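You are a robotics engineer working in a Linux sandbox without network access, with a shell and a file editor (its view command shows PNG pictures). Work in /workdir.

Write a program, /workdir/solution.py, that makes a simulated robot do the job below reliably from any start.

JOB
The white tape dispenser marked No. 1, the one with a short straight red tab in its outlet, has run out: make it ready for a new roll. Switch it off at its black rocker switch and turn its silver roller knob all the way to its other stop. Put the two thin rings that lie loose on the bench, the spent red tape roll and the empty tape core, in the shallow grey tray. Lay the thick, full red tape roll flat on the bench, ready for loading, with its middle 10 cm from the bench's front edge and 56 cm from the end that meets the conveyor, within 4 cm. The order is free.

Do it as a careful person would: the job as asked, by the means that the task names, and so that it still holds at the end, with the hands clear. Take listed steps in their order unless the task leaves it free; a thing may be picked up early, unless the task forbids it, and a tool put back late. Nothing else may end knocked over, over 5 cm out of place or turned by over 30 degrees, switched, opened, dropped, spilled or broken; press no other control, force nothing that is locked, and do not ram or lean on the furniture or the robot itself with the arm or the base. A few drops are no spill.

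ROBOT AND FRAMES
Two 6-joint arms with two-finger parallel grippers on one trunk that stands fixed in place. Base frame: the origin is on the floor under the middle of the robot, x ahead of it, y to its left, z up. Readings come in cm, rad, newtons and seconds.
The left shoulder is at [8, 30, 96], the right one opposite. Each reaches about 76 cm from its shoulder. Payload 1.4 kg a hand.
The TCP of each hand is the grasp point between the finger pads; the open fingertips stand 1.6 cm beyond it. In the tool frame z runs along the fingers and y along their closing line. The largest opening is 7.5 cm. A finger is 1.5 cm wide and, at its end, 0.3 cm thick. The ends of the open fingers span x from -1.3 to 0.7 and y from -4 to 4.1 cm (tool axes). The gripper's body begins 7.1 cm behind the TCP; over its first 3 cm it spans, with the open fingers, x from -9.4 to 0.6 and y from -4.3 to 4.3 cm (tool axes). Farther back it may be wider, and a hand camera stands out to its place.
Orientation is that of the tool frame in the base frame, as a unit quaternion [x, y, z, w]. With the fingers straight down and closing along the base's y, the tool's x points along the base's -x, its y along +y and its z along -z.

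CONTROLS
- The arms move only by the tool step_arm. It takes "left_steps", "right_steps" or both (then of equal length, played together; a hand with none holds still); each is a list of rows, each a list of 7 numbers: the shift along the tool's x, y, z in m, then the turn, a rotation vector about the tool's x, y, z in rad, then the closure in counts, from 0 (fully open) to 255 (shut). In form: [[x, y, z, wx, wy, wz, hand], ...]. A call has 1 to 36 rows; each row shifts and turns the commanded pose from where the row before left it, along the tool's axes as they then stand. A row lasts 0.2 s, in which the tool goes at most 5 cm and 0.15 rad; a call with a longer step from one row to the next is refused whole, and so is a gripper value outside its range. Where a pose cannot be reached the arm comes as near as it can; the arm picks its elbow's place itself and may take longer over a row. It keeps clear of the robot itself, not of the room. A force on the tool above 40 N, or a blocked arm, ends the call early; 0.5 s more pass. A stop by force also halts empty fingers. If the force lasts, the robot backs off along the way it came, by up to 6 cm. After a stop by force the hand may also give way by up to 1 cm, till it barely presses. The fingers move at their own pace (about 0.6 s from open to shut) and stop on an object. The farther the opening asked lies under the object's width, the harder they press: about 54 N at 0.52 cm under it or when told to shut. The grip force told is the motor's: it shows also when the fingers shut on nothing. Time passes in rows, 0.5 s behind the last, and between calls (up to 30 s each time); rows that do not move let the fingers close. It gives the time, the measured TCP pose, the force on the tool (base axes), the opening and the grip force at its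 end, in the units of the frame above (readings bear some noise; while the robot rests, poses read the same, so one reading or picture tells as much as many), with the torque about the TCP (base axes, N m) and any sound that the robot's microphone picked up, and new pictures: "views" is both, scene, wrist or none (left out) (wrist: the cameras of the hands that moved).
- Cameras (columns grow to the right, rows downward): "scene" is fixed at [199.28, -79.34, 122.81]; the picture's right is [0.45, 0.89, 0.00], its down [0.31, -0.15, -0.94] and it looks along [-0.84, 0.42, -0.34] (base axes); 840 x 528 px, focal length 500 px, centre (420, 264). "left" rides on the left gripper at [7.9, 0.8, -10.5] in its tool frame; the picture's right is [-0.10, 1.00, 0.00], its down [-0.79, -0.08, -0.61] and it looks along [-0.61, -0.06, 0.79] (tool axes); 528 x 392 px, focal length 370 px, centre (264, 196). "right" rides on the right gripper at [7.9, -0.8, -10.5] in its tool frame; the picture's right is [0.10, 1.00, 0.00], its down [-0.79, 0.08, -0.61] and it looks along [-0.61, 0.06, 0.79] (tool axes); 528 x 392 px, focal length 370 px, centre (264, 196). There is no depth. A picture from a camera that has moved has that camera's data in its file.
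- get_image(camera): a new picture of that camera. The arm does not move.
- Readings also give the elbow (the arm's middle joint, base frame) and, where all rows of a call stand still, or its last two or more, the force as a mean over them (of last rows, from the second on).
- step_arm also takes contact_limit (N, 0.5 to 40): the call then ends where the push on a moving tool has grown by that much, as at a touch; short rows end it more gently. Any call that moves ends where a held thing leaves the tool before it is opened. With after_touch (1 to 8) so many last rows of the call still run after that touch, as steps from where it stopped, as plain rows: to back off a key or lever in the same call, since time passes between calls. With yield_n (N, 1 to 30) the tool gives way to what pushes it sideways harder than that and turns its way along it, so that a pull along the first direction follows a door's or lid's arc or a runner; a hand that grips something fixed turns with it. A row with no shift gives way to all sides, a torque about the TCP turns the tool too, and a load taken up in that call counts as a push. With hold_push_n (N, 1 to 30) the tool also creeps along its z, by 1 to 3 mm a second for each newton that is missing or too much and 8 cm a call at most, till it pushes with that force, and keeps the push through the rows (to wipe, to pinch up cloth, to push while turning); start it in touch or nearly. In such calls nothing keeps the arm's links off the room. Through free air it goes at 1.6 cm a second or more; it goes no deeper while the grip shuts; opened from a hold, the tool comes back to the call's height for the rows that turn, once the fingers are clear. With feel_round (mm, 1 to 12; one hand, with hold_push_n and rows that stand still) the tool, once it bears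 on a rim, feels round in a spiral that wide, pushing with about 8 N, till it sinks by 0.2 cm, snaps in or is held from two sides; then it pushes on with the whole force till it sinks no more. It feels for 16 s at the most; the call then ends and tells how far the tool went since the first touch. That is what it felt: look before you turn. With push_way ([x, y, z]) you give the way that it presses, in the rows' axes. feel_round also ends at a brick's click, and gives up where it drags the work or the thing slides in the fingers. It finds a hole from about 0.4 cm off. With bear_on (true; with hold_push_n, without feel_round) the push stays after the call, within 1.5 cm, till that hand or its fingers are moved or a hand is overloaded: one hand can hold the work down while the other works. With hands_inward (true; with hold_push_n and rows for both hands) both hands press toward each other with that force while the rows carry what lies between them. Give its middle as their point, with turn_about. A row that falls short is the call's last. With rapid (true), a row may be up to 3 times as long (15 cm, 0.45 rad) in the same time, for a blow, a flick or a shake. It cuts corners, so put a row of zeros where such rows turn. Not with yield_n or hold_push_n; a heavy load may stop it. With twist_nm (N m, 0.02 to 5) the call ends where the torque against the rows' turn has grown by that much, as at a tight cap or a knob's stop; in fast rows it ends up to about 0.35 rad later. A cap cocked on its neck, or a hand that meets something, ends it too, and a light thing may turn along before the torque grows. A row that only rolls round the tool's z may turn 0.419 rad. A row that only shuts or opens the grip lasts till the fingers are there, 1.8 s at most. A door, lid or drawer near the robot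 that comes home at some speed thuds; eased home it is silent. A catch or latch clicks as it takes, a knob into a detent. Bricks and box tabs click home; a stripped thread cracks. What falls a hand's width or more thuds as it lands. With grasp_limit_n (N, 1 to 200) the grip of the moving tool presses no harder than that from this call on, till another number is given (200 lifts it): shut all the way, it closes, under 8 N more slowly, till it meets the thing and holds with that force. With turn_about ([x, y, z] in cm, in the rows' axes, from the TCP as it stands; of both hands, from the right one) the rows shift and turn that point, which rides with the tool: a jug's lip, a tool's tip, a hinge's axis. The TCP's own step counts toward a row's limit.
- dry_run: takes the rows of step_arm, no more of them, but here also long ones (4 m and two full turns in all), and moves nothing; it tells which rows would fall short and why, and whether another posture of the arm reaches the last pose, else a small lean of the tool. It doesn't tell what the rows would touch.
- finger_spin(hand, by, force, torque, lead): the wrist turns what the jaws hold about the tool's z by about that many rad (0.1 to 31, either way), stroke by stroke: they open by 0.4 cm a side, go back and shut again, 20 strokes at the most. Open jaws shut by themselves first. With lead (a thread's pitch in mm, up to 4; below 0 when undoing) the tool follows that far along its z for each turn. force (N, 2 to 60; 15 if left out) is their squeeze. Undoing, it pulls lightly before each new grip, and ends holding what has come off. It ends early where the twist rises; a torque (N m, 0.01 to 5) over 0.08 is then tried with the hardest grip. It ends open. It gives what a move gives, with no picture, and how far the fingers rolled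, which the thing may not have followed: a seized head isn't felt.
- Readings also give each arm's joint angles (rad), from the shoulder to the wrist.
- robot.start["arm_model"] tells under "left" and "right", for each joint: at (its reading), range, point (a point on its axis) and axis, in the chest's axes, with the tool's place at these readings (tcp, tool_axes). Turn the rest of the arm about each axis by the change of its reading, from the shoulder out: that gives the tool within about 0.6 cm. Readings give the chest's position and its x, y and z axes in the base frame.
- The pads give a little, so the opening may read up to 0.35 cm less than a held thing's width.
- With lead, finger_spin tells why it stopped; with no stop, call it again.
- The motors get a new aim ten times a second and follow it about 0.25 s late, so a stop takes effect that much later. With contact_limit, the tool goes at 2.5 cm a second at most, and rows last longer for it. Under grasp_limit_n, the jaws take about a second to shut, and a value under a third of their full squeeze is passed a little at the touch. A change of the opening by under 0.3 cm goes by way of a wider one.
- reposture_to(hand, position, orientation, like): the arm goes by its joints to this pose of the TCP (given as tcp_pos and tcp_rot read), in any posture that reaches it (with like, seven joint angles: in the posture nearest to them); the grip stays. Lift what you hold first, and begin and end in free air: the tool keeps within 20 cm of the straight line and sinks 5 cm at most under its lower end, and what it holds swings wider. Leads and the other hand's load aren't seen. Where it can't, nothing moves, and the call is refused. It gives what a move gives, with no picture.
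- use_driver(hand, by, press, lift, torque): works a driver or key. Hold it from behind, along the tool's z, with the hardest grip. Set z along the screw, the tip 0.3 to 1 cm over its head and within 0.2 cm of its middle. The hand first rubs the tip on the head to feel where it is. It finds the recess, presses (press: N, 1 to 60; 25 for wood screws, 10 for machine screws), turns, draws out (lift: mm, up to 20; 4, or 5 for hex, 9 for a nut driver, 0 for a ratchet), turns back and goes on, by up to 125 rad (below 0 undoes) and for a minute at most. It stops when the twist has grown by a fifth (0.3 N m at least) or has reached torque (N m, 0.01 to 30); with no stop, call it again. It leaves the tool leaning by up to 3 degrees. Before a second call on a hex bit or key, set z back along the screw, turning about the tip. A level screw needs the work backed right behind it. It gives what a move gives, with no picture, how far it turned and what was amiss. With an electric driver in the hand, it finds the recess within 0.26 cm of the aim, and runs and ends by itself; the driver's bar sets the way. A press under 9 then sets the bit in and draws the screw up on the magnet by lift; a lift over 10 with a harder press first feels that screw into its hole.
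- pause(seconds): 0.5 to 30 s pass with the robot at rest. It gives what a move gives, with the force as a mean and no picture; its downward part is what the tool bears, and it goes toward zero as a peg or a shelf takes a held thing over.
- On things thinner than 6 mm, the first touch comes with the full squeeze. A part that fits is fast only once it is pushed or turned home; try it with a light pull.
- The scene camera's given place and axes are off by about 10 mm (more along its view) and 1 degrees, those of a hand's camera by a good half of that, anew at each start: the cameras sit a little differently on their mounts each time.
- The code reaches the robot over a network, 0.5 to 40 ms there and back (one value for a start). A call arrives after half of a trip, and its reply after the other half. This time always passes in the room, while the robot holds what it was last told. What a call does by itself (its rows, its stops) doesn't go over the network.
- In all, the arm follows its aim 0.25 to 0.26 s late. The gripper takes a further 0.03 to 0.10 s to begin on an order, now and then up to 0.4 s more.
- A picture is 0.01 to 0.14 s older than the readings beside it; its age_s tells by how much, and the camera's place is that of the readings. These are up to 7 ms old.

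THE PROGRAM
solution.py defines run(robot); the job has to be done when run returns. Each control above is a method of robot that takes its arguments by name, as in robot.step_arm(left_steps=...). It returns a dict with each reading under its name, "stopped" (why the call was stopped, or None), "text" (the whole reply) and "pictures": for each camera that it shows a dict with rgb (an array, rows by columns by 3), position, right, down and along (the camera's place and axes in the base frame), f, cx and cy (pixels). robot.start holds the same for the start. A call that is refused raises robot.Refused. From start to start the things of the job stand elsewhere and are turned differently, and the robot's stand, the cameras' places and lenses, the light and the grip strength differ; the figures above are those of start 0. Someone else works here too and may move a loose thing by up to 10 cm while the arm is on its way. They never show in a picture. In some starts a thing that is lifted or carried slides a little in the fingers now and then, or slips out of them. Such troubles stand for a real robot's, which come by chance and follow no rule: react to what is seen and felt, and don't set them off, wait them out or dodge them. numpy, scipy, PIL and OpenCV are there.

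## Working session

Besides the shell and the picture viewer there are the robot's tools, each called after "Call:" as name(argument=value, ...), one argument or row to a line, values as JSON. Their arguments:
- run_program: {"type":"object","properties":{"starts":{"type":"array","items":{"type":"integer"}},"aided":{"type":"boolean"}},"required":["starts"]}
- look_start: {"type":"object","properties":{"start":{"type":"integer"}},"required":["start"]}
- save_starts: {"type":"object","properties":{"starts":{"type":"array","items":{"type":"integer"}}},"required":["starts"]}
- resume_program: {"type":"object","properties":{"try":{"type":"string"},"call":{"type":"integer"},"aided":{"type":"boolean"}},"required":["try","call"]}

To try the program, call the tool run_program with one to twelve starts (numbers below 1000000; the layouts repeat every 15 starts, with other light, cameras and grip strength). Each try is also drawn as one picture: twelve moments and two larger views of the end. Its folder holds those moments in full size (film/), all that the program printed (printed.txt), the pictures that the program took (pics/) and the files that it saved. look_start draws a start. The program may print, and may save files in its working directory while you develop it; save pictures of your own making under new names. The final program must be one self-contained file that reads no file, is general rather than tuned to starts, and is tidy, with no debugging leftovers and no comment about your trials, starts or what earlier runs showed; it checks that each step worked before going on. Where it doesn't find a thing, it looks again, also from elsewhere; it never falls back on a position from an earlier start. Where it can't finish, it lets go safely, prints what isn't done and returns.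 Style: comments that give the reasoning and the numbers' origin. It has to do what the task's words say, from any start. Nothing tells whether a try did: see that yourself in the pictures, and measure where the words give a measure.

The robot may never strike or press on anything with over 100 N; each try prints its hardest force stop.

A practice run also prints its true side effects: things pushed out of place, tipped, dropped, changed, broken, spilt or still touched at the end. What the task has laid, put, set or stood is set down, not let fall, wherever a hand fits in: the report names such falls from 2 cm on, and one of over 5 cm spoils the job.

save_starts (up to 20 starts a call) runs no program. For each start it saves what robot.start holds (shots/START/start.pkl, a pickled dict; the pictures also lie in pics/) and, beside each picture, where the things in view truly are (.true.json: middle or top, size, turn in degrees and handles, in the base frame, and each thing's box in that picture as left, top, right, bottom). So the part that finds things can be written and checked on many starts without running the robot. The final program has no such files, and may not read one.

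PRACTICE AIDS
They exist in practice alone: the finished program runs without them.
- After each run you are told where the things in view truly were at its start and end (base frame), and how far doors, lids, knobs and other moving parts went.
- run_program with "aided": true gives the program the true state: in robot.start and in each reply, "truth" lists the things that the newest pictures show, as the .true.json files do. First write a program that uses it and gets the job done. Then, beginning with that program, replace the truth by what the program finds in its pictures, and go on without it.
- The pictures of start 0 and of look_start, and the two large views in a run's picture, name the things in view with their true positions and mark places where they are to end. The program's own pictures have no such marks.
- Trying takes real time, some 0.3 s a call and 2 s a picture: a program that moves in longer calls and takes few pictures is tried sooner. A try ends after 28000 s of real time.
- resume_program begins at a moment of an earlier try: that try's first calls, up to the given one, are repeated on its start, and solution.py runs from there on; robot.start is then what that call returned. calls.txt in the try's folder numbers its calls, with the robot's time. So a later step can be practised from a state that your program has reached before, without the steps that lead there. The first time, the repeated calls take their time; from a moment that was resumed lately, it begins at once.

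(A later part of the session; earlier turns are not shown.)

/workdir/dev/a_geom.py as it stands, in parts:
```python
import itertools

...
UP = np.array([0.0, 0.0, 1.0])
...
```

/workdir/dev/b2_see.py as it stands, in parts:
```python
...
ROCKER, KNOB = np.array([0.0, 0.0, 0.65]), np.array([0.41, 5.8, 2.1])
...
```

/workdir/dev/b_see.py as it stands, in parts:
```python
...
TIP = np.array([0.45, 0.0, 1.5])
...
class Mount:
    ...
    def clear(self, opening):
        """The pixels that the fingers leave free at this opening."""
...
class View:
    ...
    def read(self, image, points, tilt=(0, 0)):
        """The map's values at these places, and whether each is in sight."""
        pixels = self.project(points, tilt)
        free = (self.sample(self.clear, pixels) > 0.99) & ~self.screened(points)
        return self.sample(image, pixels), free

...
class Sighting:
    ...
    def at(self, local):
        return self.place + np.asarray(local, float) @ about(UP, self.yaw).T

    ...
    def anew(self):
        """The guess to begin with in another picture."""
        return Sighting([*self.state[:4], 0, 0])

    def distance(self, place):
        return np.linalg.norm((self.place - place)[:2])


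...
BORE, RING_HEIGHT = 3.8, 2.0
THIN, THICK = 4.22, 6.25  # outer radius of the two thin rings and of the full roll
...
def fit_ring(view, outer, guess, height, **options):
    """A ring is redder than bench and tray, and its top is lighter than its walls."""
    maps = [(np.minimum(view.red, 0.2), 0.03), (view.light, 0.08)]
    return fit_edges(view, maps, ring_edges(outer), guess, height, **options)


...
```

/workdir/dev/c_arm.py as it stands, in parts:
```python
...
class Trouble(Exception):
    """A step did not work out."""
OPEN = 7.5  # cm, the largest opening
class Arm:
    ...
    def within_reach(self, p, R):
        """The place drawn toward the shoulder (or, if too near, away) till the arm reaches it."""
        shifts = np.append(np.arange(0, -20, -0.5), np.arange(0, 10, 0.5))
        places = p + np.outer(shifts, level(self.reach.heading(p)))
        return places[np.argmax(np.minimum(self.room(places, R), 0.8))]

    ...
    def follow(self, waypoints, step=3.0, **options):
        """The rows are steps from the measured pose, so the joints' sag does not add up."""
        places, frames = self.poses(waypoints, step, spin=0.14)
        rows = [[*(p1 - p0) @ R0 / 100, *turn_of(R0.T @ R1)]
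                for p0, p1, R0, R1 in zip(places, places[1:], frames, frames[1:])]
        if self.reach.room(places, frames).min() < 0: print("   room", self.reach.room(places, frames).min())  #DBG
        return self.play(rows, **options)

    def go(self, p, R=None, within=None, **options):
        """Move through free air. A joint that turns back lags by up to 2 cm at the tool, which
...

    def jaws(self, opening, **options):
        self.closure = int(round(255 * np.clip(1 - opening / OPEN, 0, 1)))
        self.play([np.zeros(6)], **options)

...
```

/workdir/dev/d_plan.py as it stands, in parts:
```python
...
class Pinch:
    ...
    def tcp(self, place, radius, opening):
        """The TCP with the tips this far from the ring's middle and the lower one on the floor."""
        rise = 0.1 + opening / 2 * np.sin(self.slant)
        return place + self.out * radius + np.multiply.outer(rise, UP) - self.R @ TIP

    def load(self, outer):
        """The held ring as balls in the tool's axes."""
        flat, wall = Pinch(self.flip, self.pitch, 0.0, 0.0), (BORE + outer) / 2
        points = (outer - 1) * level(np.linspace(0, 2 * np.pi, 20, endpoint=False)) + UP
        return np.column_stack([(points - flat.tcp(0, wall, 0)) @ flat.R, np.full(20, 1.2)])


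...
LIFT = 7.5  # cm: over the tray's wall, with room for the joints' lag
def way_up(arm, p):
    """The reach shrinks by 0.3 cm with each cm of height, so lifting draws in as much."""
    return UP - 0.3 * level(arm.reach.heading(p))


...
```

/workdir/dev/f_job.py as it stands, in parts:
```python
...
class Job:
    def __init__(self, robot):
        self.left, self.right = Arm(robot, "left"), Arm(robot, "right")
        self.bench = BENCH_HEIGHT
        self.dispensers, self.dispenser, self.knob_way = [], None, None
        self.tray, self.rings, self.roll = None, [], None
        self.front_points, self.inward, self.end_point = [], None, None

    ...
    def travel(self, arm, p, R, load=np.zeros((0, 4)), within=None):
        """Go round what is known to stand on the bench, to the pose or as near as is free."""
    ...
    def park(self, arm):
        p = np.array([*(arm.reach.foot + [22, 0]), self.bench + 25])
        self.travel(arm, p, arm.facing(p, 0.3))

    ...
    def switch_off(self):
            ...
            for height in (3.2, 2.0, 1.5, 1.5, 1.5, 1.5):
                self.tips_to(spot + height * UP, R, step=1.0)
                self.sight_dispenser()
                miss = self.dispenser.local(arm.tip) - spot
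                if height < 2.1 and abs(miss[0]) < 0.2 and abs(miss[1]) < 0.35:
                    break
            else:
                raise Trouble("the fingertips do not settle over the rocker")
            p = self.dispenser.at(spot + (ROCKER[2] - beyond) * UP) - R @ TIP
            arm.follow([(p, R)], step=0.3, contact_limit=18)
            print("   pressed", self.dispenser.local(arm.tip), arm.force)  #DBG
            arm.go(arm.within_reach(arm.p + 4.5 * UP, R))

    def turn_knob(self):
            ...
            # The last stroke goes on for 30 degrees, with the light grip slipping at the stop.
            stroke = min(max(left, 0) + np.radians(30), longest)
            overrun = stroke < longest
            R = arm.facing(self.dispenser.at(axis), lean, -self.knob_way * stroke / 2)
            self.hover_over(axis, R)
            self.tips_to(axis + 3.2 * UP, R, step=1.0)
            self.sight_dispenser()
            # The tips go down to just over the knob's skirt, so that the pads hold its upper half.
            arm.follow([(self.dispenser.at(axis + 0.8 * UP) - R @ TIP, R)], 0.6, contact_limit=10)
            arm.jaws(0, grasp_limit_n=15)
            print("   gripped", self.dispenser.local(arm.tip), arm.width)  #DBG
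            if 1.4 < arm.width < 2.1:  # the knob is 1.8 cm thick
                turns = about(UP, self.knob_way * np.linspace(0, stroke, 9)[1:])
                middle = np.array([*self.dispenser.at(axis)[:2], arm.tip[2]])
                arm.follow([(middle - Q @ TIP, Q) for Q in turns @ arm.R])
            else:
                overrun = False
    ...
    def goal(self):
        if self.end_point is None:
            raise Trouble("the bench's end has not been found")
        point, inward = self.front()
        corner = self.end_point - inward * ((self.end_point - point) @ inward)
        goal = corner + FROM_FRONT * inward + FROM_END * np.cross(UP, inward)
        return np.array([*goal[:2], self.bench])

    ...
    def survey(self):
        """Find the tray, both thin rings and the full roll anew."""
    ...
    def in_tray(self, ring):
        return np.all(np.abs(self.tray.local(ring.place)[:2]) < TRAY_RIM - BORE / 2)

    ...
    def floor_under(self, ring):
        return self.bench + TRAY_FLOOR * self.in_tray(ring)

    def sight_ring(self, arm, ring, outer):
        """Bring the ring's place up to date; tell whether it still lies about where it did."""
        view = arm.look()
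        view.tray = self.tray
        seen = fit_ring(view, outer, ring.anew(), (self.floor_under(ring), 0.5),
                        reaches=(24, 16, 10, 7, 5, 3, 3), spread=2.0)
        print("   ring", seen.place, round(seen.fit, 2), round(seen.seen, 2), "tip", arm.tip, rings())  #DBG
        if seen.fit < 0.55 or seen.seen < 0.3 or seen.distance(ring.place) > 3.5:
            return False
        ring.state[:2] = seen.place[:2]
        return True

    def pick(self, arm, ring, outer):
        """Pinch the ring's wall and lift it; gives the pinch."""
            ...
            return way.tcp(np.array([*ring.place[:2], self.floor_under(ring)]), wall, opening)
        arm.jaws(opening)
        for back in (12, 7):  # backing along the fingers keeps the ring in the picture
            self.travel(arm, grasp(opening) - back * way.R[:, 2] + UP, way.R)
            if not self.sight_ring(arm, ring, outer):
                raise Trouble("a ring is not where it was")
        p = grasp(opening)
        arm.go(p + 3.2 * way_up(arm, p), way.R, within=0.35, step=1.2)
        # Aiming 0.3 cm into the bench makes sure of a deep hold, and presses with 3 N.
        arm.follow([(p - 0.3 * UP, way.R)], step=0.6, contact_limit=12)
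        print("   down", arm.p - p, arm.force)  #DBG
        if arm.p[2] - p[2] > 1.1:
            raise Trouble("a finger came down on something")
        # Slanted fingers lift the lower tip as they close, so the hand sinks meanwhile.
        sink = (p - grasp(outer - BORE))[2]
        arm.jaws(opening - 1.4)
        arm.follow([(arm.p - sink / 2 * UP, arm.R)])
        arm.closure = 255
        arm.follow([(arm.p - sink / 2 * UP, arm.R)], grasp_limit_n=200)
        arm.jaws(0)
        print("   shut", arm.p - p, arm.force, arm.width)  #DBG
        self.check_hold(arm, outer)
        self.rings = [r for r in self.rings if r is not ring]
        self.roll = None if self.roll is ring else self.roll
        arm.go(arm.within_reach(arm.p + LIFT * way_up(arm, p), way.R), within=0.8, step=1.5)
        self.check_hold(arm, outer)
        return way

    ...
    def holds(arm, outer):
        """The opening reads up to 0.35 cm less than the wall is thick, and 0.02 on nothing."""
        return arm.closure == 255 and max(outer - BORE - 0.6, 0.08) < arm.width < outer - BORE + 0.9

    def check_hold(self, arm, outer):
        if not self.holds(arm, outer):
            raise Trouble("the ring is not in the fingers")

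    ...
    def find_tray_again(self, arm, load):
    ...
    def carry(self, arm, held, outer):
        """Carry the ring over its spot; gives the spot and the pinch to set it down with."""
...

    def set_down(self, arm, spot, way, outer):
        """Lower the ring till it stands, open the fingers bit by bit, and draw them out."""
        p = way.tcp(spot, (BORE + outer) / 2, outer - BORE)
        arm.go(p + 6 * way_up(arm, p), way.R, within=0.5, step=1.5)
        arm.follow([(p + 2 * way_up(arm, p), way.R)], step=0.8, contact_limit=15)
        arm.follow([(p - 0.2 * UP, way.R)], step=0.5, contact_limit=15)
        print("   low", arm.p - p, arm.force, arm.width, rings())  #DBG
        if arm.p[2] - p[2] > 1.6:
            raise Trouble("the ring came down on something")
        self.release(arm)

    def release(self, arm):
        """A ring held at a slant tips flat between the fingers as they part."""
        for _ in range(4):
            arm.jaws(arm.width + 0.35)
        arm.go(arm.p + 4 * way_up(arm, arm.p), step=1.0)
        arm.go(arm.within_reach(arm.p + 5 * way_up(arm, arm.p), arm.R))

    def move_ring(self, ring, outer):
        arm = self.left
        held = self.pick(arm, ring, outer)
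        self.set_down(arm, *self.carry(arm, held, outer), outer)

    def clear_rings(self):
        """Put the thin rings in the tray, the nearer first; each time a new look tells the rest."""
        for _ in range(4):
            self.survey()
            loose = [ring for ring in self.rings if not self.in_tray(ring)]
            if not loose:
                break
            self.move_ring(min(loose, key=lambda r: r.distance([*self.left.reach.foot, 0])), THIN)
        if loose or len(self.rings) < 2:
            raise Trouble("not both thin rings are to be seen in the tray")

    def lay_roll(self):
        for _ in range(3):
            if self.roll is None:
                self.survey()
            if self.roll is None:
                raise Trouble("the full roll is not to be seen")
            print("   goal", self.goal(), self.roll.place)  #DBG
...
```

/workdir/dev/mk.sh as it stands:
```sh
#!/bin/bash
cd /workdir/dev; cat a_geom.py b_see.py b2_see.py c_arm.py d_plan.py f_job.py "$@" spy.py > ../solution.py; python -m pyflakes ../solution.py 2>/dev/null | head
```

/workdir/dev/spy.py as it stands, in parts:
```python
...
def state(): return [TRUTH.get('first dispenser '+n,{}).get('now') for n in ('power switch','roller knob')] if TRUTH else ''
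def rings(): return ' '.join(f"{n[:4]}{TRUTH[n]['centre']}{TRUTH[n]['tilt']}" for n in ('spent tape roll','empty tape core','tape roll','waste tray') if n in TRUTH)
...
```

Call:
run_program(
  starts=[10],
  aided=true,
)

```text
start 10: the program ran to its end; ended at 174 s after 127 calls; force stops 0; side effects: none; picture: runs/008_start10/film.png
truly, at the start (base frame, cm): first dispenser power switch middle [56.2, -31.1, 93.9], turned to 7.0 degrees (shut -7.0, open 7.0); first dispenser roller knob middle [55.8, -25.3, 94.6], turned to 70.0 degrees (shut -70.0, open 70.0); spent tape roll middle [59.2, -10.7, 79.0], turned 179.0 degrees; waste tray middle [70.0, 9.0, 80.5], turned -90.0 degrees; empty tape core middle [70.4, -8.1, 79.0], turned -78.0 degrees; tape roll middle [63.2, 32.7, 79.0], turned -180.0 degrees; bench dispenser corner top [108.0, -12.0, 78.0], turned -90.0 degrees; tape tab middle [51.1, -25.9, 85.9], its own corners [[48.0, -25.3, 85.6], [48.3, -27.3, 85.6], [54.2, -26.5, 86.0], [53.9, -24.5, 86.0]], 100% lying open; short tape strip middle [52.5, -39.9, 78.8], its own corners [[60.5, -37.9, 74.6], [60.7, -39.9, 74.6], [56.0, -40.5, 86.0], [55.8, -38.5, 86.0]], 56% lying open; second dispenser roller knob middle [57.6, -39.3, 94.6], turned to 70.0 degrees (shut -70.0, open 70.0); first tape dispenser middle [63.3, -25.9, 85.7], turned -82.0 degrees; second tape dispenser middle [65.1, -39.9, 85.7], turned -82.0 degrees; first dispenser mode switch middle [69.8, -29.3, 93.9], turned to -7.0 degrees (shut -7.0, open 7.0); first dispenser reel hub middle [71.5, -23.8, 91.0], turned to 0.0 degrees (shut 0.0, open 360.0); second dispenser reel hub middle [73.3, -37.8, 91.0], turned to 0.1 degrees (shut 0.0, open 360.0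); second dispenser mode switch middle [71.6, -43.3, 93.9], turned to -7.0 degrees (shut -7.0, open 7.0)
truly, at the end (base frame, cm): first dispenser power switch middle [56.2, -31.1, 93.9], turned to -7.0 degrees (shut -7.0, open 7.0); first dispenser roller knob middle [55.8, -25.3, 94.6], turned to 70.0 degrees (shut -70.0, open 70.0); spent tape roll middle [59.2, -10.7, 79.0], turned 179.0 degrees; waste tray middle [70.0, 9.0, 80.5], turned -90.0 degrees; empty tape core middle [70.4, -8.1, 79.0], turned -78.0 degrees; tape roll middle [60.2, 27.9, 79.0], turned 179.0 degrees; bench dispenser corner top [108.0, -12.0, 78.0], turned -90.0 degrees; tape tab middle [51.1, -25.9, 85.9], its own corners [[48.0, -25.3, 85.6], [48.3, -27.3, 85.6], [54.2, -26.5, 86.0], [53.9, -24.5, 86.0]], 100% lying open; second dispenser roller knob middle [57.6, -39.3, 94.6], turned to 70.0 degrees (shut -70.0, open 70.0); first dispenser feed key middle [58.7, -30.7, 93.6], slid to -0.0 (shut 0.0, open 0.2); first dispenser tab length key middle [60.6, -30.5, 93.6], slid to -0.0 (shut 0.0, open 0.2); short tape strip middle [52.5, -39.9, 78.8], its own corners [[60.5, -37.9, 74.6], [60.7, -39.9, 74.6], [56.0, -40.5, 86.0], [55.8, -38.5, 86.0]], 56% lying open; first dispenser short length key middle [62.5, -30.2, 93.6], slid to -0.0 (shut 0.0, open 0.2); first dispenser long length key middle [64.4, -30.0, 93.6], slid to -0.0 (shut 0.0, open 0.2); first tape dispenser middle [63.3, -25.9, 85.7], turned -82.0 degrees; tape scrap middle [55.5, -49.9, 78.0], its own corners [[53.3, -48.5, 78.1], [52.9, -50.2, 78.1], [57.7, -51.3, 78.0], [58.1, -49.5, 78.0]], 100% lying open
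truly, parts that move: first dispenser power switch turns from -7 (shut) to 7 (open) degrees: 7 at the start, -7 to 7 on the way, -7 at the end; first dispenser roller knob turns from -70 (shut) to 70 (open) degrees: 70 at the start, 70 to 70 on the way, 70 at the end; second dispenser roller knob turns from -70 (shut) to 70 (open) degrees: 70 at the start, 70 to 70 on the way, 70 at the end; first dispenser mode switch turns from -7 (shut) to 7 (open) degrees: -7 at the start, -7 to -7 on the way, -7 at the end; first dispenser reel hub turns from 0 (shut) to 360 (open) degrees: 0 at the start, 0 to 0 on the way, 0 at the end; second dispenser reel hub turns from 0 (shut) to 360 (open) degrees: 0.1 at the start, 0.1 to 0.1 on the way, 0.1 at the end; second dispenser mode switch turns from -7 (shut) to 7 (open) degrees: -7 at the start, -7 to -7 on the way, -7 at the end; first dispenser feed key slides from 0 (shut) to 2 (open) mm: -0 at the start, -0 to -0 on the way, -0 at the end
nd): the force on the tool changed by as much as was asked; the commanded pose now l [ 56.17 -25.3   95.88] [5.2 1.4 1.8]
   gripped [0.43 5.89 2.81] 0.0
   disp [ 56.34 -31.26  92.9    0.11  -0.01  -0.  ] 0.94 0.76 tip [0.35 5.97 5.8 ] [-7.0, 70.0]
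   knob -66.0 [-7.0, 70.0]
   disp [ 56.42 -31.1   93.01   0.12   0.01  -0.  ] 0.95 0.9 tip [-0.04  5.66  5.8 ] [-7.0, 70.0]
   disp [ 56.4  -31.16  93.04   0.12   0.     0.  ] 0.9 0.84 tip [0.21 5.8  3.35] [-7.0, 70.0]
   stop: stopped in row 3 (right hand): the force on the tool changed by as much as was asked; the commanded pose now l [ 56.02 -25.38  95.52] [-2.7 -1.4 -0.2]
   gripped [0.28 5.82 2.58] 0.0
TROUBLE the knob does not come to its other stop
== find_end
   front 0.25 [ 54.48 -50.38  77.44] [1.   0.03 0.  ]
   end 0.91 [ 60.39 -64.34  78.  ]
   front 0.22 [ 54.81 -52.02  77.44] [1.   0.05 0.  ]
   end 0.85 [ 63.5  -64.32  78.  ]
== <lambda>
== clear_rings
   mount left [ 0.45 -0.46  0.78] 0.88627046
   front 0.88 [53.89 32.21 77.44] [ 1.   -0.05  0.  ]
   front 0.97 [53.94  9.15 77.44] [ 1.   -0.08  0.  ]
   front 0.89 [53.66 -8.35 77.44] [ 1.   -0.03  0.  ]
   survey 3 [(array([70.3 ,  7.69, 77.32]), np.float64(0.91), np.float64(0.85)), (array([ 59.05, -11.8 ,  78.38]), np.float64(0.96), np.float64(1.0)), (array([70.58, -9.86, 77.88]), np.float64(0.98), np.float64(0.86)), (array([63.57, 31.68, 78.25]), np.float64(0.89), np.float64(1.0))]
   pinch 1.1 5.1 [f-1 p40 a200 s14]
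   ring [ 59.15 -11.35  78.82] 0.93 0.86 tip [50.6  -6.65 88.34] spen[59.2, -10.7, 79.0]0 empt[70.4, -8.1, 79.0]0 tape[63.2, 32.7, 79.0]0 wast[70.0, 9.0, 80.5]0
   ring [ 59.04 -11.6   78.77] 0.88 1.0 tip [52.25 -8.58 83.41] spen[59.2, -10.7, 79.0]0 empt[70.4, -8.1, 79.0]0 tape[63.2, 32.7, 79.0]0 wast[70.0, 9.0, 80.5]0
   stop: stopped in row 2 (left hand): the force on the tool changed by as much as was asked; the commanded pose now li [ 54.51 -12.39  80.35] [ 4.1 -3.1 -0.9]
   down [-0.76  0.57  2.43] [ 4.1 -3.1 -0.9]
TROUBLE a finger came down on something
== lay_roll
   goal [64.09 -7.91 77.44] [63.57 31.68 78.25]
   pinch 0.0 7.6 [f-1 p30 a270 s0]
   ring [63.17 32.36 78.53] 0.75 0.85 tip [57.36 26.52 88.35] spen[59.2, -10.7, 79.0]0 empt[70.4, -8.1, 79.0]0 tape[63.2, 32.7, 79.0]0 wast[70.0, 9.0, 80.5]0
   ring [62.93 31.42 77.35] 0.0 0.0 tip [59.37 27.47 85.01] spen[59.2, -10.7, 79.0]0 empt[70.4, -8.1, 79.0]0 tape[60.2, 27.9, 79.0]0 wast[70.0, 9.0, 80.5]0
TROUBLE a ring is not where it was
== <lambda>
calls 128 time 173.9
```

```bash
cd /workdir/dev
cat > ed.py <<'E'
class F:
    def __init__(s,n): s.n=n; s.s=open(n).read()
    def rep(s,a,b):
        assert s.s.count(a)==1,(s.s.count(a),a)
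        s.s=s.s.replace(a,b); return s
    def between(s,a,b,new):
        i=s.s.index(a); j=s.s.index(b,i) if b else len(s.s); s.s=s.s[:i]+new+s.s[j:]; return s
    def save(s): open(s.n,'w').write(s.s)
E
python - <<'E'
from ed import F
f=F('c_arm.py')
f.rep('''    def jaws(self''','''    def feel(self, p, R, step=0.5):
        """Go slowly to where there may be a touch; gives how far the hand stays above it.

        Friction swings the force reading by some 20 N, so the stop is only a safeguard. What
        keeps a touch light is the arm's give, about 1 cm for 9 N.
        """
        self.follow([(p, R)], step, contact_limit=25)
        return self.p[2] - p[2]

    def jaws(self''').save()
f=F('f_job.py')
f.rep('''            p = self.dispenser.at(spot + (ROCKER[2] - beyond) * UP) - R @ TIP
            arm.follow([(p, R)], step=0.3, contact_limit=18)
''','''            arm.feel(self.dispenser.at(spot + (ROCKER[2] - beyond) * UP) - R @ TIP, R, step=0.3)
''')
f.rep("arm.follow([(self.dispenser.at(axis + 0.8 * UP) - R @ TIP, R)], 0.6, contact_limit=10)","arm.feel(self.dispenser.at(axis + 0.8 * UP) - R @ TIP, R)")
f.rep('''        seen = fit_ring(view, outer, ring.anew(), (self.floor_under(ring), 0.5),''','''        seen = fit_ring(view, outer, ring.anew(), (self.floor_under(ring), 0.8),''')
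f.rep('''        ring.state[:2] = seen.place[:2]
        return True''','''        ring.state[:2] = seen.place[:2]
        # Each hand reads heights up to 1 cm off, so the bench is taken to be where it sees it.
        self.bench += seen.place[2] - self.floor_under(ring)
        return True''')
f.rep('''        # Aiming 0.3 cm into the bench makes sure of a deep hold, and presses with 3 N.
        arm.follow([(p - 0.3 * UP, way.R)], step=0.6, contact_limit=12)
        print("   down", arm.p - p, arm.force)  #DBG
        if arm.p[2] - p[2] > 1.1:
''','''        # Aiming 0.4 cm into the bench makes sure of a deep hold; a ring's top is 2 cm higher.
        short = arm.feel(p - 0.4 * UP, way.R)
        if short > 0.8:
            short = arm.feel(p - 0.4 * UP, way.R)
        print("   down", arm.p - p, arm.force)  #DBG
        if short > 1.5:
''')
f.rep('''        arm.go(arm.within_reach(arm.p + LIFT * way_up(arm, p), way.R), within=0.8, step=1.5)
''','''        self.held = way, outer, np.array([*ring.place[:2], self.floor_under(ring)])
        arm.go(arm.within_reach(arm.p + LIFT * way_up(arm, p), way.R), within=0.8, step=1.5)
''')
f.between('    def set_down(',None,'''    def set_down(self, arm, spot, way, outer):
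        """Lower the ring till it stands and let it go; tell whether it came down."""
        p = way.tcp(spot, (BORE + outer) / 2, outer - BORE)
        up = way_up(arm, p)
        arm.go(p + 6 * up, way.R, within=0.5, step=1.5)
        arm.feel(p + 2.5 * up, way.R)
        short = arm.feel(p - 0.3 * UP, way.R)
        print("   low", arm.p - p, arm.force, arm.width, rings())  #DBG
        self.check_hold(arm, outer)
        if short > 1.5:
            arm.go(p + LIFT * up, way.R, step=1.5)
            return False
        self.release(arm)
        return True

    def release(self, arm):
        """Open bit by bit, so that a ring held at a slant tips flat between the fingers."""
        for _ in range(4):
            arm.jaws(arm.width + 0.35)
        self.held = None
        arm.go(arm.p + 4 * way_up(arm, arm.p), step=1.0)
        arm.go(arm.within_reach(arm.p + 5 * way_up(arm, arm.p), arm.R))

    def move_ring(self, ring, outer):
        arm = self.left
        held = self.pick(arm, ring, outer)
        for _ in range(2):
            if self.set_down(arm, *self.carry(arm, held, outer), outer):
                return
            self.find_tray_again(arm, held.load(outer))
        raise Trouble("the ring comes down on something")

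    def clear_rings(self):
        """Put the thin rings in the tray, the nearer first; each time a new look tells the rest."""
        for _ in range(4):
            self.survey()
            loose = [ring for ring in self.rings if not self.in_tray(ring)]
            if not loose:
                break
            self.move_ring(min(loose, key=lambda r: r.distance([*self.left.reach.foot, 0])), THIN)
        if loose or len(self.rings) < 2:
            raise Trouble("not both thin rings are to be seen in the tray")

    def lay_roll(self):
        for _ in range(3):
            if self.roll is None:
                self.survey()
            if self.roll is None:
                raise Trouble("the full roll is not to be seen")
            print("   goal", self.goal(), self.roll.place)  #DBG
            if self.roll.distance(self.goal()) < 2.0:
                return
            self.move_ring(self.roll, THICK)
        raise Trouble("the full roll does not lie at its place")

    # -- the whole ------------------------------------------------------------------------------

    def back_off(self, arm):
        """After trouble: put what is held back where it lay, and lift the hand clear."""
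        if self.held is not None and self.holds(arm, self.held[1]):
            way, outer, place = self.held
            p = way.tcp(place, (BORE + outer) / 2, outer - BORE)
            self.travel(arm, p + LIFT * way_up(arm, p), way.R, way.load(outer))
            arm.feel(p, way.R)
            self.release(arm)
        self.held = self.roll = None
        arm.jaws(min(arm.width + 1.0, OPEN))
        arm.go(arm.within_reach(arm.p + 6 * way_up(arm, arm.p), arm.R), step=1.5)
        arm.jaws(OPEN)

    def attempt(self, arm, step, tries):
        """Run a step, from a new look after each trouble; gives the last trouble, or None."""
        for _ in range(tries):
            try:
                print("==", step.__name__); TAG[0] = step.__name__[:4]  #DBG
                return step()
            except self.troubles as trouble:
                print("TROUBLE", trouble, rings())  #DBG
                last = trouble
            with contextlib.suppress(*self.troubles):
                self.back_off(arm)
        return last


def run(robot):
    job = Job(robot)
    plan = [(job.right, [(job.switch_off, 3, "the dispenser is not switched off"),
                         (job.turn_knob, 3, "the roller knob is not at its other stop"),
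                         (job.find_end, 2, "the place for the full roll is not measured")]),
            (job.left, [(job.clear_rings, 6, "the thin rings are not both in the tray"),
                        (job.lay_roll, 6, "the full roll is not laid ready")])]
    for arm, steps in plan:
        for step, tries, undone in steps:
            trouble = job.attempt(arm, step, tries)
            if trouble is not None:
                print(f"Not done: {undone} ({trouble}).")
        if job.attempt(arm, lambda: job.park(arm), 2) is not None:
            print(f"Not done: the {arm.side} hand is not drawn back.")
''')
f.rep('''        self.tray, self.rings, self.roll = None, [], None
''','''        self.tray, self.rings, self.roll, self.held = None, [], None, None
        self.troubles = Trouble, robot.Refused
''')
f.save()
F('a_geom.py').rep('import itertools','import contextlib\nimport itertools').save()
E
./mk.sh
```

```text
(no output)
```

Call:
run_program(
  starts=[10],
  aided=true,
)

```text
start 10: the program ran to its end; ended at 712 s after 441 calls; force stops 0; side effects: none; picture: runs/009_start10/film.png
truly, at the start (base frame, cm): first dispenser power switch middle [56.2, -31.1, 93.9], turned to 7.0 degrees (shut -7.0, open 7.0); first dispenser roller knob middle [55.8, -25.3, 94.6], turned to 70.0 degrees (shut -70.0, open 70.0); spent tape roll middle [59.2, -10.7, 79.0], turned 179.0 degrees; waste tray middle [70.0, 9.0, 80.5], turned -90.0 degrees; empty tape core middle [70.4, -8.1, 79.0], turned -78.0 degrees; tape roll middle [63.2, 32.7, 79.0], turned -180.0 degrees; bench dispenser corner top [108.0, -12.0, 78.0], turned -90.0 degrees; tape tab middle [51.1, -25.9, 85.9], its own corners [[48.0, -25.3, 85.6], [48.3,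 -27.3, 85.6], [54.2, -26.5, 86.0], [53.9, -24.5, 86.0]], 100% lying open; short tape strip middle [52.5, -39.9, 78.8], its own corners [[60.5, -37.9, 74.6], [60.7, -39.9, 74.6], [56.0, -40.5, 86.0], [55.8, -38.5, 86.0]], 56% lying open; second dispenser roller knob middle [57.6, -39.3, 94.6], turned to 70.0 degrees (shut -70.0, open 70.0); first tape dispenser middle [63.3, -25.9, 85.7], turned -82.0 degrees; second tape dispenser middle [65.1, -39.9, 85.7], turned -82.0 degrees; first dispenser mode switch middle [69.8, -29.3, 93.9], turned to -7.0 degrees (shut -7.0, open 7.0); first dispenser reel hub middle [71.5, -23.8, 91.0], turned to 0.0 degrees (shut 0.0, open 360.0); second dispenser reel hub middle [73.3, -37.8, 91.0], turned to 0.1 degrees (shut 0.0, open 360.0); second dispenser mode switch middle [71.6, -43.3, 93.9], turned to -7.0 degrees (shut -7.0, open 7.0)
truly, at the end (base frame, cm): first dispenser power switch middle [56.2, -31.1, 93.9], turned to -7.0 degrees (shut -7.0, open 7.0); first dispenser roller knob middle [55.8, -25.3, 94.6], turned to -70.0 degrees (shut -70.0, open 70.0); spent tape roll middle [60.8, -13.4, 79.0], turned 158.0 degrees; waste tray middle [69.7, 12.1, 80.5], turned -99.0 degrees; empty tape core middle [70.4, -8.1, 79.0], turned -78.0 degrees; tape roll middle [63.6, -7.5, 81.0], turned 58.0 degrees; bench dispenser corner top [108.0, -12.0, 78.0], turned -90.0 degrees; tape tab middle [51.1, -25.9, 85.9], its own corners [[48.0, -25.3, 85.6], [48.3, -27.3, 85.6], [54.2, -26.5, 86.0], [53.9, -24.5, 86.0]], 100% lying open; second dispenser roller knob middle [57.6, -39.3, 94.6], turned to 70.0 degrees (shut -70.0, open 70.0); first dispenser feed key middle [58.7, -30.7, 93.6], slid to -0.0 (shut 0.0, open 0.2);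 first dispenser tab length key middle [60.6, -30.5, 93.6], slid to -0.0 (shut 0.0, open 0.2); short tape strip middle [52.5, -39.9, 78.8], its own corners [[60.5, -37.9, 74.6], [60.7, -39.9, 74.6], [56.0, -40.5, 86.0], [55.8, -38.5, 86.0]], 56% lying open; first dispenser short length key middle [62.5, -30.2, 93.6], slid to -0.0 (shut 0.0, open 0.2); first dispenser long length key middle [64.3, -30.0, 93.6], slid to -0.0 (shut 0.0, open 0.2); first tape dispenser middle [63.3, -25.9, 85.7], turned -82.0 degrees; tape scrap middle [55.5, -49.9, 78.0], its own corners [[53.3, -48.5, 78.1], [52.9, -50.2, 78.1], [57.7, -51.3, 78.0], [58.1, -49.5, 78.0]], 100% lying open
truly, parts that move: first dispenser power switch turns from -7 (shut) to 7 (open) degrees: 7 at the start, -7 to 7 on the way, -7 at the end; first dispenser roller knob turns from -70 (shut) to 70 (open) degrees: 70 at the start, -70 to 70 on the way, -70 at the end; second dispenser roller knob turns from -70 (shut) to 70 (open) degrees: 70 at the start, 70 to 70 on the way, 70 at the end; first dispenser mode switch turns from -7 (shut) to 7 (open) degrees: -7 at the start, -7 to -7 on the way, -7 at the end; first dispenser reel hub turns from 0 (shut) to 360 (open) degrees: 0 at the start, 0 to 0 on the way, 0 at the end; second dispenser reel hub turns from 0 (shut) to 360 (open) degrees: 0.1 at the start, 0.1 to 0.1 on the way, 0.1 at the end; second dispenser mode switch turns from -7 (shut) to 7 (open) degrees: -7 at the start, -7 to -7 on the way, -7 at the end; first dispenser feed key slides from 0 (shut) to 2 (open) mm: -0 at the start, -0 to -0 on the way, -0 at the end
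]0 tape[63.5, -7.8, 82.2]32 wast[69.7, 12.1, 80.5]0
   front 0.84 [53.24 32.41 78.5 ] [ 1.   -0.05  0.  ]
   front 0.88 [53.64  9.14 78.5 ] [ 1.   -0.05  0.  ]
   front 0.88 [53.3  -8.96 78.5 ] [1. 0. 0.]
   survey 3 [(array([69.76, 10.59, 78.18]), np.float64(1.0), np.float64(0.88))]
   front 0.96 [53.   -0.92 78.5 ] [ 1.   -0.03  0.  ]
   survey 4 [(array([69.99, 10.96, 78.06]), np.float64(1.0), np.float64(0.91))]
   front 0.89 [53.92 40.27 78.5 ] [ 1.   -0.08  0.  ]
   survey 5 [(array([69.99, 10.96, 78.06]), np.float64(1.0), np.float64(0.91))]
   front 0.6 [ 53.42 -12.75  78.5 ] [ 1.   -0.08  0.  ]
   survey 6 [(array([69.99, 10.96, 78.06]), np.float64(1.0), np.float64(0.91))]
   front 0.94 [53.12 49.6  78.5 ] [ 1.   -0.05  0.  ]
   survey 7 [(array([69.99, 10.96, 78.06]), np.float64(1.0), np.float64(0.91))]
   front 0.93 [52.13  2.95 78.5 ] [ 1.   -0.03  0.  ]
   survey 8 [(array([69.99, 10.96, 78.06]), np.float64(1.0), np.float64(0.91))]
TROUBLE the full roll is not to be seen spen[60.8, -13.4, 79.0]0 empt[70.4, -8.1, 79.0]0 tape[63.6, -7.5, 81.0]0 wast[69.7, 12.1, 80.5]0
== lay_roll
   front 0.88 [53.11 31.42 78.5 ] [ 1.   -0.05  0.  ]
   front 0.88 [53.15  9.06 78.5 ] [ 1.   -0.05  0.  ]
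   front 0.85 [53.26 -9.47 78.5 ] [1. 0. 0.]
   survey 3 [(array([69.75, 10.52, 78.17]), np.float64(1.0), np.float64(0.87)), (array([63.37, -8.88, 78.97]), np.float64(0.72), np.float64(0.64))]
   front 0.91 [53.14 -1.56 78.5 ] [ 1.   -0.03  0.  ]
   survey 4 [(array([69.99, 10.97, 78.11]), np.float64(1.0), np.float64(0.92)), (array([63.37, -8.88, 78.97]), np.float64(0.72), np.float64(0.64))]
   front 0.92 [53.49 37.31 78.5 ] [ 1.   -0.05  0.  ]
   survey 5 [(array([69.99, 10.97, 78.11]), np.float64(1.0), np.float64(0.92)), (array([63.37, -8.88, 78.97]), np.float64(0.72), np.float64(0.64))]
   front 0.57 [ 53.46 -13.38  78.5 ] [ 1.   -0.05  0.  ]
   survey 6 [(array([69.99, 10.97, 78.11]), np.float64(1.0), np.float64(0.92)), (array([63.37, -8.88, 78.97]), np.float64(0.72), np.float64(0.64))]
   front 0.97 [52.87 49.21 78.5 ] [ 1.   -0.05  0.  ]
   survey 7 [(array([69.99, 10.97, 78.11]), np.float64(1.0), np.float64(0.92)), (array([63.37, -8.88, 78.97]), np.float64(0.72), np.float64(0.64))]
   front 0.9 [52.49  2.21 78.5 ] [ 1.   -0.03  0.  ]
   survey 8 [(array([69.99, 10.97, 78.11]), np.float64(1.0), np.float64(0.92)), (array([63.37, -8.88, 78.97]), np.float64(0.72), np.float64(0.64))]
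   goal [63.3  -8.06 78.5 ] [63.37 -8.88 78.97]
== <lambda>
calls 442 time 711.7
```

```bash
cd /workdir/dev; grep -v "front \|disp " ../runs/009_start10/printed.txt | sed 's/np.float64//g; s/array//g; s/empt.*//; s/the force on the tool changed by as much as was asked; the commanded pose now//' | cut -c1-190 | head -90
```

```text
== switch_off
   mount right [ 0.53 -0.1   0.74] 0.7956866
   tab [ 56.88 -31.11  92.79   0.12  -0.     0.  ] 0.9657534246575342 0.0
   rocker 1.1999999999999997 9.44141603902119
   pressed [ 0.89 -0.01  0.65] [ 6.8 -0.3  8. ]
   rocker 0.925 -5.765796793604774
== turn_knob
   knob -66.0 [-7.0, 70.0]
   gripped [0.32 5.75 0.35] 1.83
   knob 3.0000000000000004 [-7.0, -0.3]
   gripped [0.29 5.65 0.15] 1.76
   knob 54.0 [-7.0, -52.4]
   gripped [0.34 5.7  0.16] 1.82
   knob 66.0 [-7.0, -70.0]
== find_end
   end 0.88 [ 60.7  -64.53  78.  ]
   end 0.9 [ 60.72 -64.33  78.  ]
== <lambda>
== clear_rings
   mount left [ 0.45 -0.46  0.77] 0.8868415
   survey 3 [(([70.28,  7.68, 77.27]), (0.91), (0.85)), (([ 59.11, -11.87,  78.43]), (0.95), (1.0)), (([70.66, -9.93, 77.87]), (0.98), (0.83)), (([63.58, 31.72, 78.32]), (0.88), (1.0))]
   pinch 2.2 5.0 [f1 p40 a110 s14]
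   ring [ 59.01 -11.28  78.81] 0.85 0.95 tip [49.49 -8.63 88.1 ] spen[59.2, -10.7, 79.0]0 
   ring [ 59.03 -11.04  78.7 ] 0.84 0.95 tip [52.81 -7.81 85.38] spen[59.2, -10.7, 79.0]0 
   down [ 0.04 -0.07 -0.07] [-5.5  3.7  1.2]
   shut [ 0.36 -0.24 -0.28] [-0.4 -0.6  2.3] 0.35
   place [65.1  11.73 79.1 ] 10.1 [f1 p40 a130 s0]
   tray [70.28  7.68 77.27 -0.06  0.    0.  ] 0.0 0.0 was [70.28  7.68 77.27] spen[63.0, 11.9, 88.9]5 
   place [63.58  4.19 79.1 ] 9.2 [f1 p40 a80 s0]
   tray [69.14  7.71 78.19 -0.04  0.    0.  ] 0.0 0.0 was [69.14  7.71 78.19] spen[60.8, 5.5, 87.6]3 
   place [60.72  4.11 79.1 ] 5.1 [f1 p40 a90 s0]
   tray [64.5   7.68 79.57 -0.05  0.    0.  ] 0.0 0.0 was [64.5   7.68 79.57] spen[58.4, 5.2, 87.1]3 
TROUBLE the tray does not stay in its place spen[38.2, 12.5, 102.5]21 
== clear_rings
   survey 3 [(([70.11,  7.55, 77.74]), (0.94), (0.85)), (([ 58.29, -11.54,  79.33]), (0.95), (1.0)), (([69.75, -9.52, 78.69]), (0.96), (0.84)), (([62.99, 31.66, 79.22]), (0.92), (1.0))]
   pinch 1.6 4.1 [f1 p40 a110 s14]
   ring [ 58.66 -11.24  78.85] 0.87 0.9 tip [48.79 -8.4  89.39] spen[59.1, -10.6, 79.0]0 
   ring [ 58.94 -11.01  78.71] 0.84 0.99 tip [52.28 -7.57 85.33] spen[59.1, -10.6, 79.0]0 
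   down [-0.07  0.03 -0.19] [-13.7   9.4   4.1]
   shut [ 0.08 -0.12 -0.33] [-3.4  2.6  0.2] 0.38
   place [64.89 11.57 79.11] 11.3 [f1 p40 a130 s0]
   tray [70.11  7.55 77.74 -0.05  0.    0.  ] 0.0 0.0 was [70.11  7.55 77.74] spen[62.9, 11.8, 89.2]4 
   place [63.61  4.16 79.11] 9.4 [f1 p40 a80 s0]
   tray [69.18  7.68 78.17 -0.04  0.    0.  ] 0.0 0.0 was [69.18  7.68 78.17] spen[61.0, 5.5, 87.3]3 
   place [64.91 11.66 79.11] 11.3 [f1 p40 a130 s0]
   tray [70.16  7.69 77.62 -0.05  0.    0.  ] 0.0 0.0 was [70.16  7.69 77.62] spen[62.6, 12.1, 87.4]2 
TROUBLE the tray does not stay in its place spen[38.0, 12.4, 102.1]19 
== clear_rings
   survey 3 [(([70.12,  7.58, 77.77]), (0.94), (0.85)), (([ 58.15, -11.56,  79.34]), (0.96), (1.0)), (([69.77, -9.45, 78.68]), (0.98), (0.86)), (([62.83, 31.69, 79.18]), (0.93), (1.0))]
   pinch 1.5 4.0 [f1 p40 a110 s14]
   ring [ 58.4  -11.4   78.84] 0.88 0.9 tip [48.55 -8.14 89.13] spen[58.8, -10.8, 79.0]0 
   ring [ 58.7  -11.12  78.7 ] 0.85 1.0 tip [52.12 -7.82 85.29] spen[58.8, -10.8, 79.0]0 
   down [-0.39  0.17 -0.17] [-9.7  7.9  2.4]
   shut [-0.08  0.01 -0.28] [-4.   4.7  2. ] 0.38
   place [64.91 11.6  79.1 ] 11.5 [f1 p40 a130 s0]
   tray [70.12  7.58 77.77 -0.05  0.    0.  ] 0.0 0.0 was [70.12  7.58 77.77] spen[62.9, 11.9, 89.0]4 
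   place [63.55  4.16 79.1 ] 9.3 [f1 p40 a80 s0]
   tray [69.12  7.67 78.19 -0.04  0.    0.  ] 0.0 0.0 was [69.12  7.67 78.19] spen[60.7, 5.4, 87.4]2 
   place [63.6   4.21 79.1 ] 9.4 [f1 p40 a80 s0]
   tray [69.17  7.71 78.23 -0.04  0.    0.  ] 0.0 0.0 was [69.17  7.71 78.23] spen[61.1, 5.3, 87.7]1 
TROUBLE the tray does not stay in its place spen[38.2, 12.5, 102.0]19 
== clear_rings
   survey 3 [(([70.13,  7.59, 77.78]), (0.93), (0.84)), (([ 58.19, -11.54,  79.35]), (0.96), (1.0)), (([69.97, -9.57, 78.67]), (0.97), (0.81)), (([62.77, 31.61, 79.22]), (0.91), (1.0))]
   pinch 1.5 4.1 [f1 p40 a110 s14]
   ring [ 58.46 -11.4   78.85] 0.88 0.9 tip [48.81 -8.3  89.53] spen[58.8, -10.8, 79.0]0 
   ring [ 58.73 -11.17  78.7 ] 0.84 1.0 tip [52.27 -7.73 84.96] spen[58.8, -10.8, 79.0]0 
   down [-0.08  0.09 -0.17] [-4.9  3.2  1.3]
   shut [ 0.16 -0.1  -0.08] [-0.5 -0.3  1.3] 0.36
   place [64.91 11.61 79.1 ] 11.5 [f1 p40 a130 s0]
   tray [70.13  7.59 77.78 -0.05  0.    0.  ] 0.0 0.0 was [70.13  7.59 77.78] spen[63.0, 11.9, 88.8]4 
   place [63.86  4.24 79.1 ] 9.7 [f1 p40 a80 s0]
   tray [69.44  7.73 78.24 -0.04  0.    0.  ] 0.0 0.0 was [69.44  7.73 78.24] spen[60.9, 5.2, 87.2]1 
   place [63.95  4.21 79.1 ] 9.7 [f1 p40 a80 s0]
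   tray [69.53  7.69 78.2  -0.04  0.    0.  ] 0.0 0.0 was [69.53  7.69 78.2 ] spen[61.7, 5.5, 87.4]4 
TROUBLE the tray does not stay in its place spen[38.3, 12.6, 102.0]16 
== clear_rings
   survey 3 [(([70.11,  7.61, 77.81]), (0.94), (0.85)), (([ 58.29, -11.55,  79.37]), (0.96), (1.0)), (([69.73, -9.46, 78.69]), (0.96), (0.84)), (([63.01, 31.58, 79.13]), (0.93), (1.0))]
   pinch 1.6 4.2 [f1 p40 a110 s14]
   ring [ 58.54 -11.37  78.89] 0.87 0.9 tip [48.74 -8.42 89.33] spen[58.9, -10.8, 79.0]0 
   ring [ 58.87 -11.12  78.69] 0.84 0.98 tip [52.34 -7.69 85.27] spen[58.9, -10.8, 79.0]0 
   down [-0.09  0.06 -0.16] [-6.9  6.1  2.5]
   shut [ 0.28 -0.17 -0.37] [ 1.2 -1.3  1.9] 0.36
   place [64.9  11.62 79.09] 11.6 [f1 p40 a130 s0]
   tray [70.11  7.61 77.81 -0.05  0.    0.  ] 0.0 0.0 was [70.11  7.61 77.81] spen[62.8, 11.7, 89.1]4 
   place [63.85  4.22 79.09] 9.6 [f1 p40 a80 s0]
   tray [69.43  7.72 78.17 -0.04  0.    0.  ] 0.0 0.0 was [69.43  7.72 78.17] spen[60.9, 5.5, 87.6]2 
   place [63.84  4.19 79.09] 9.6 [f1 p40 a80 s0]
   tray [69.42  7.69 78.19 -0.04  0.    0.  ] 0.0 0.0 was [69.42  7.69 78.19] spen[61.2, 5.2, 87.7]1 
TROUBLE the tray does not stay in its place spen[34.4, 27.9, 100.5]27 
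== clear_rings
```

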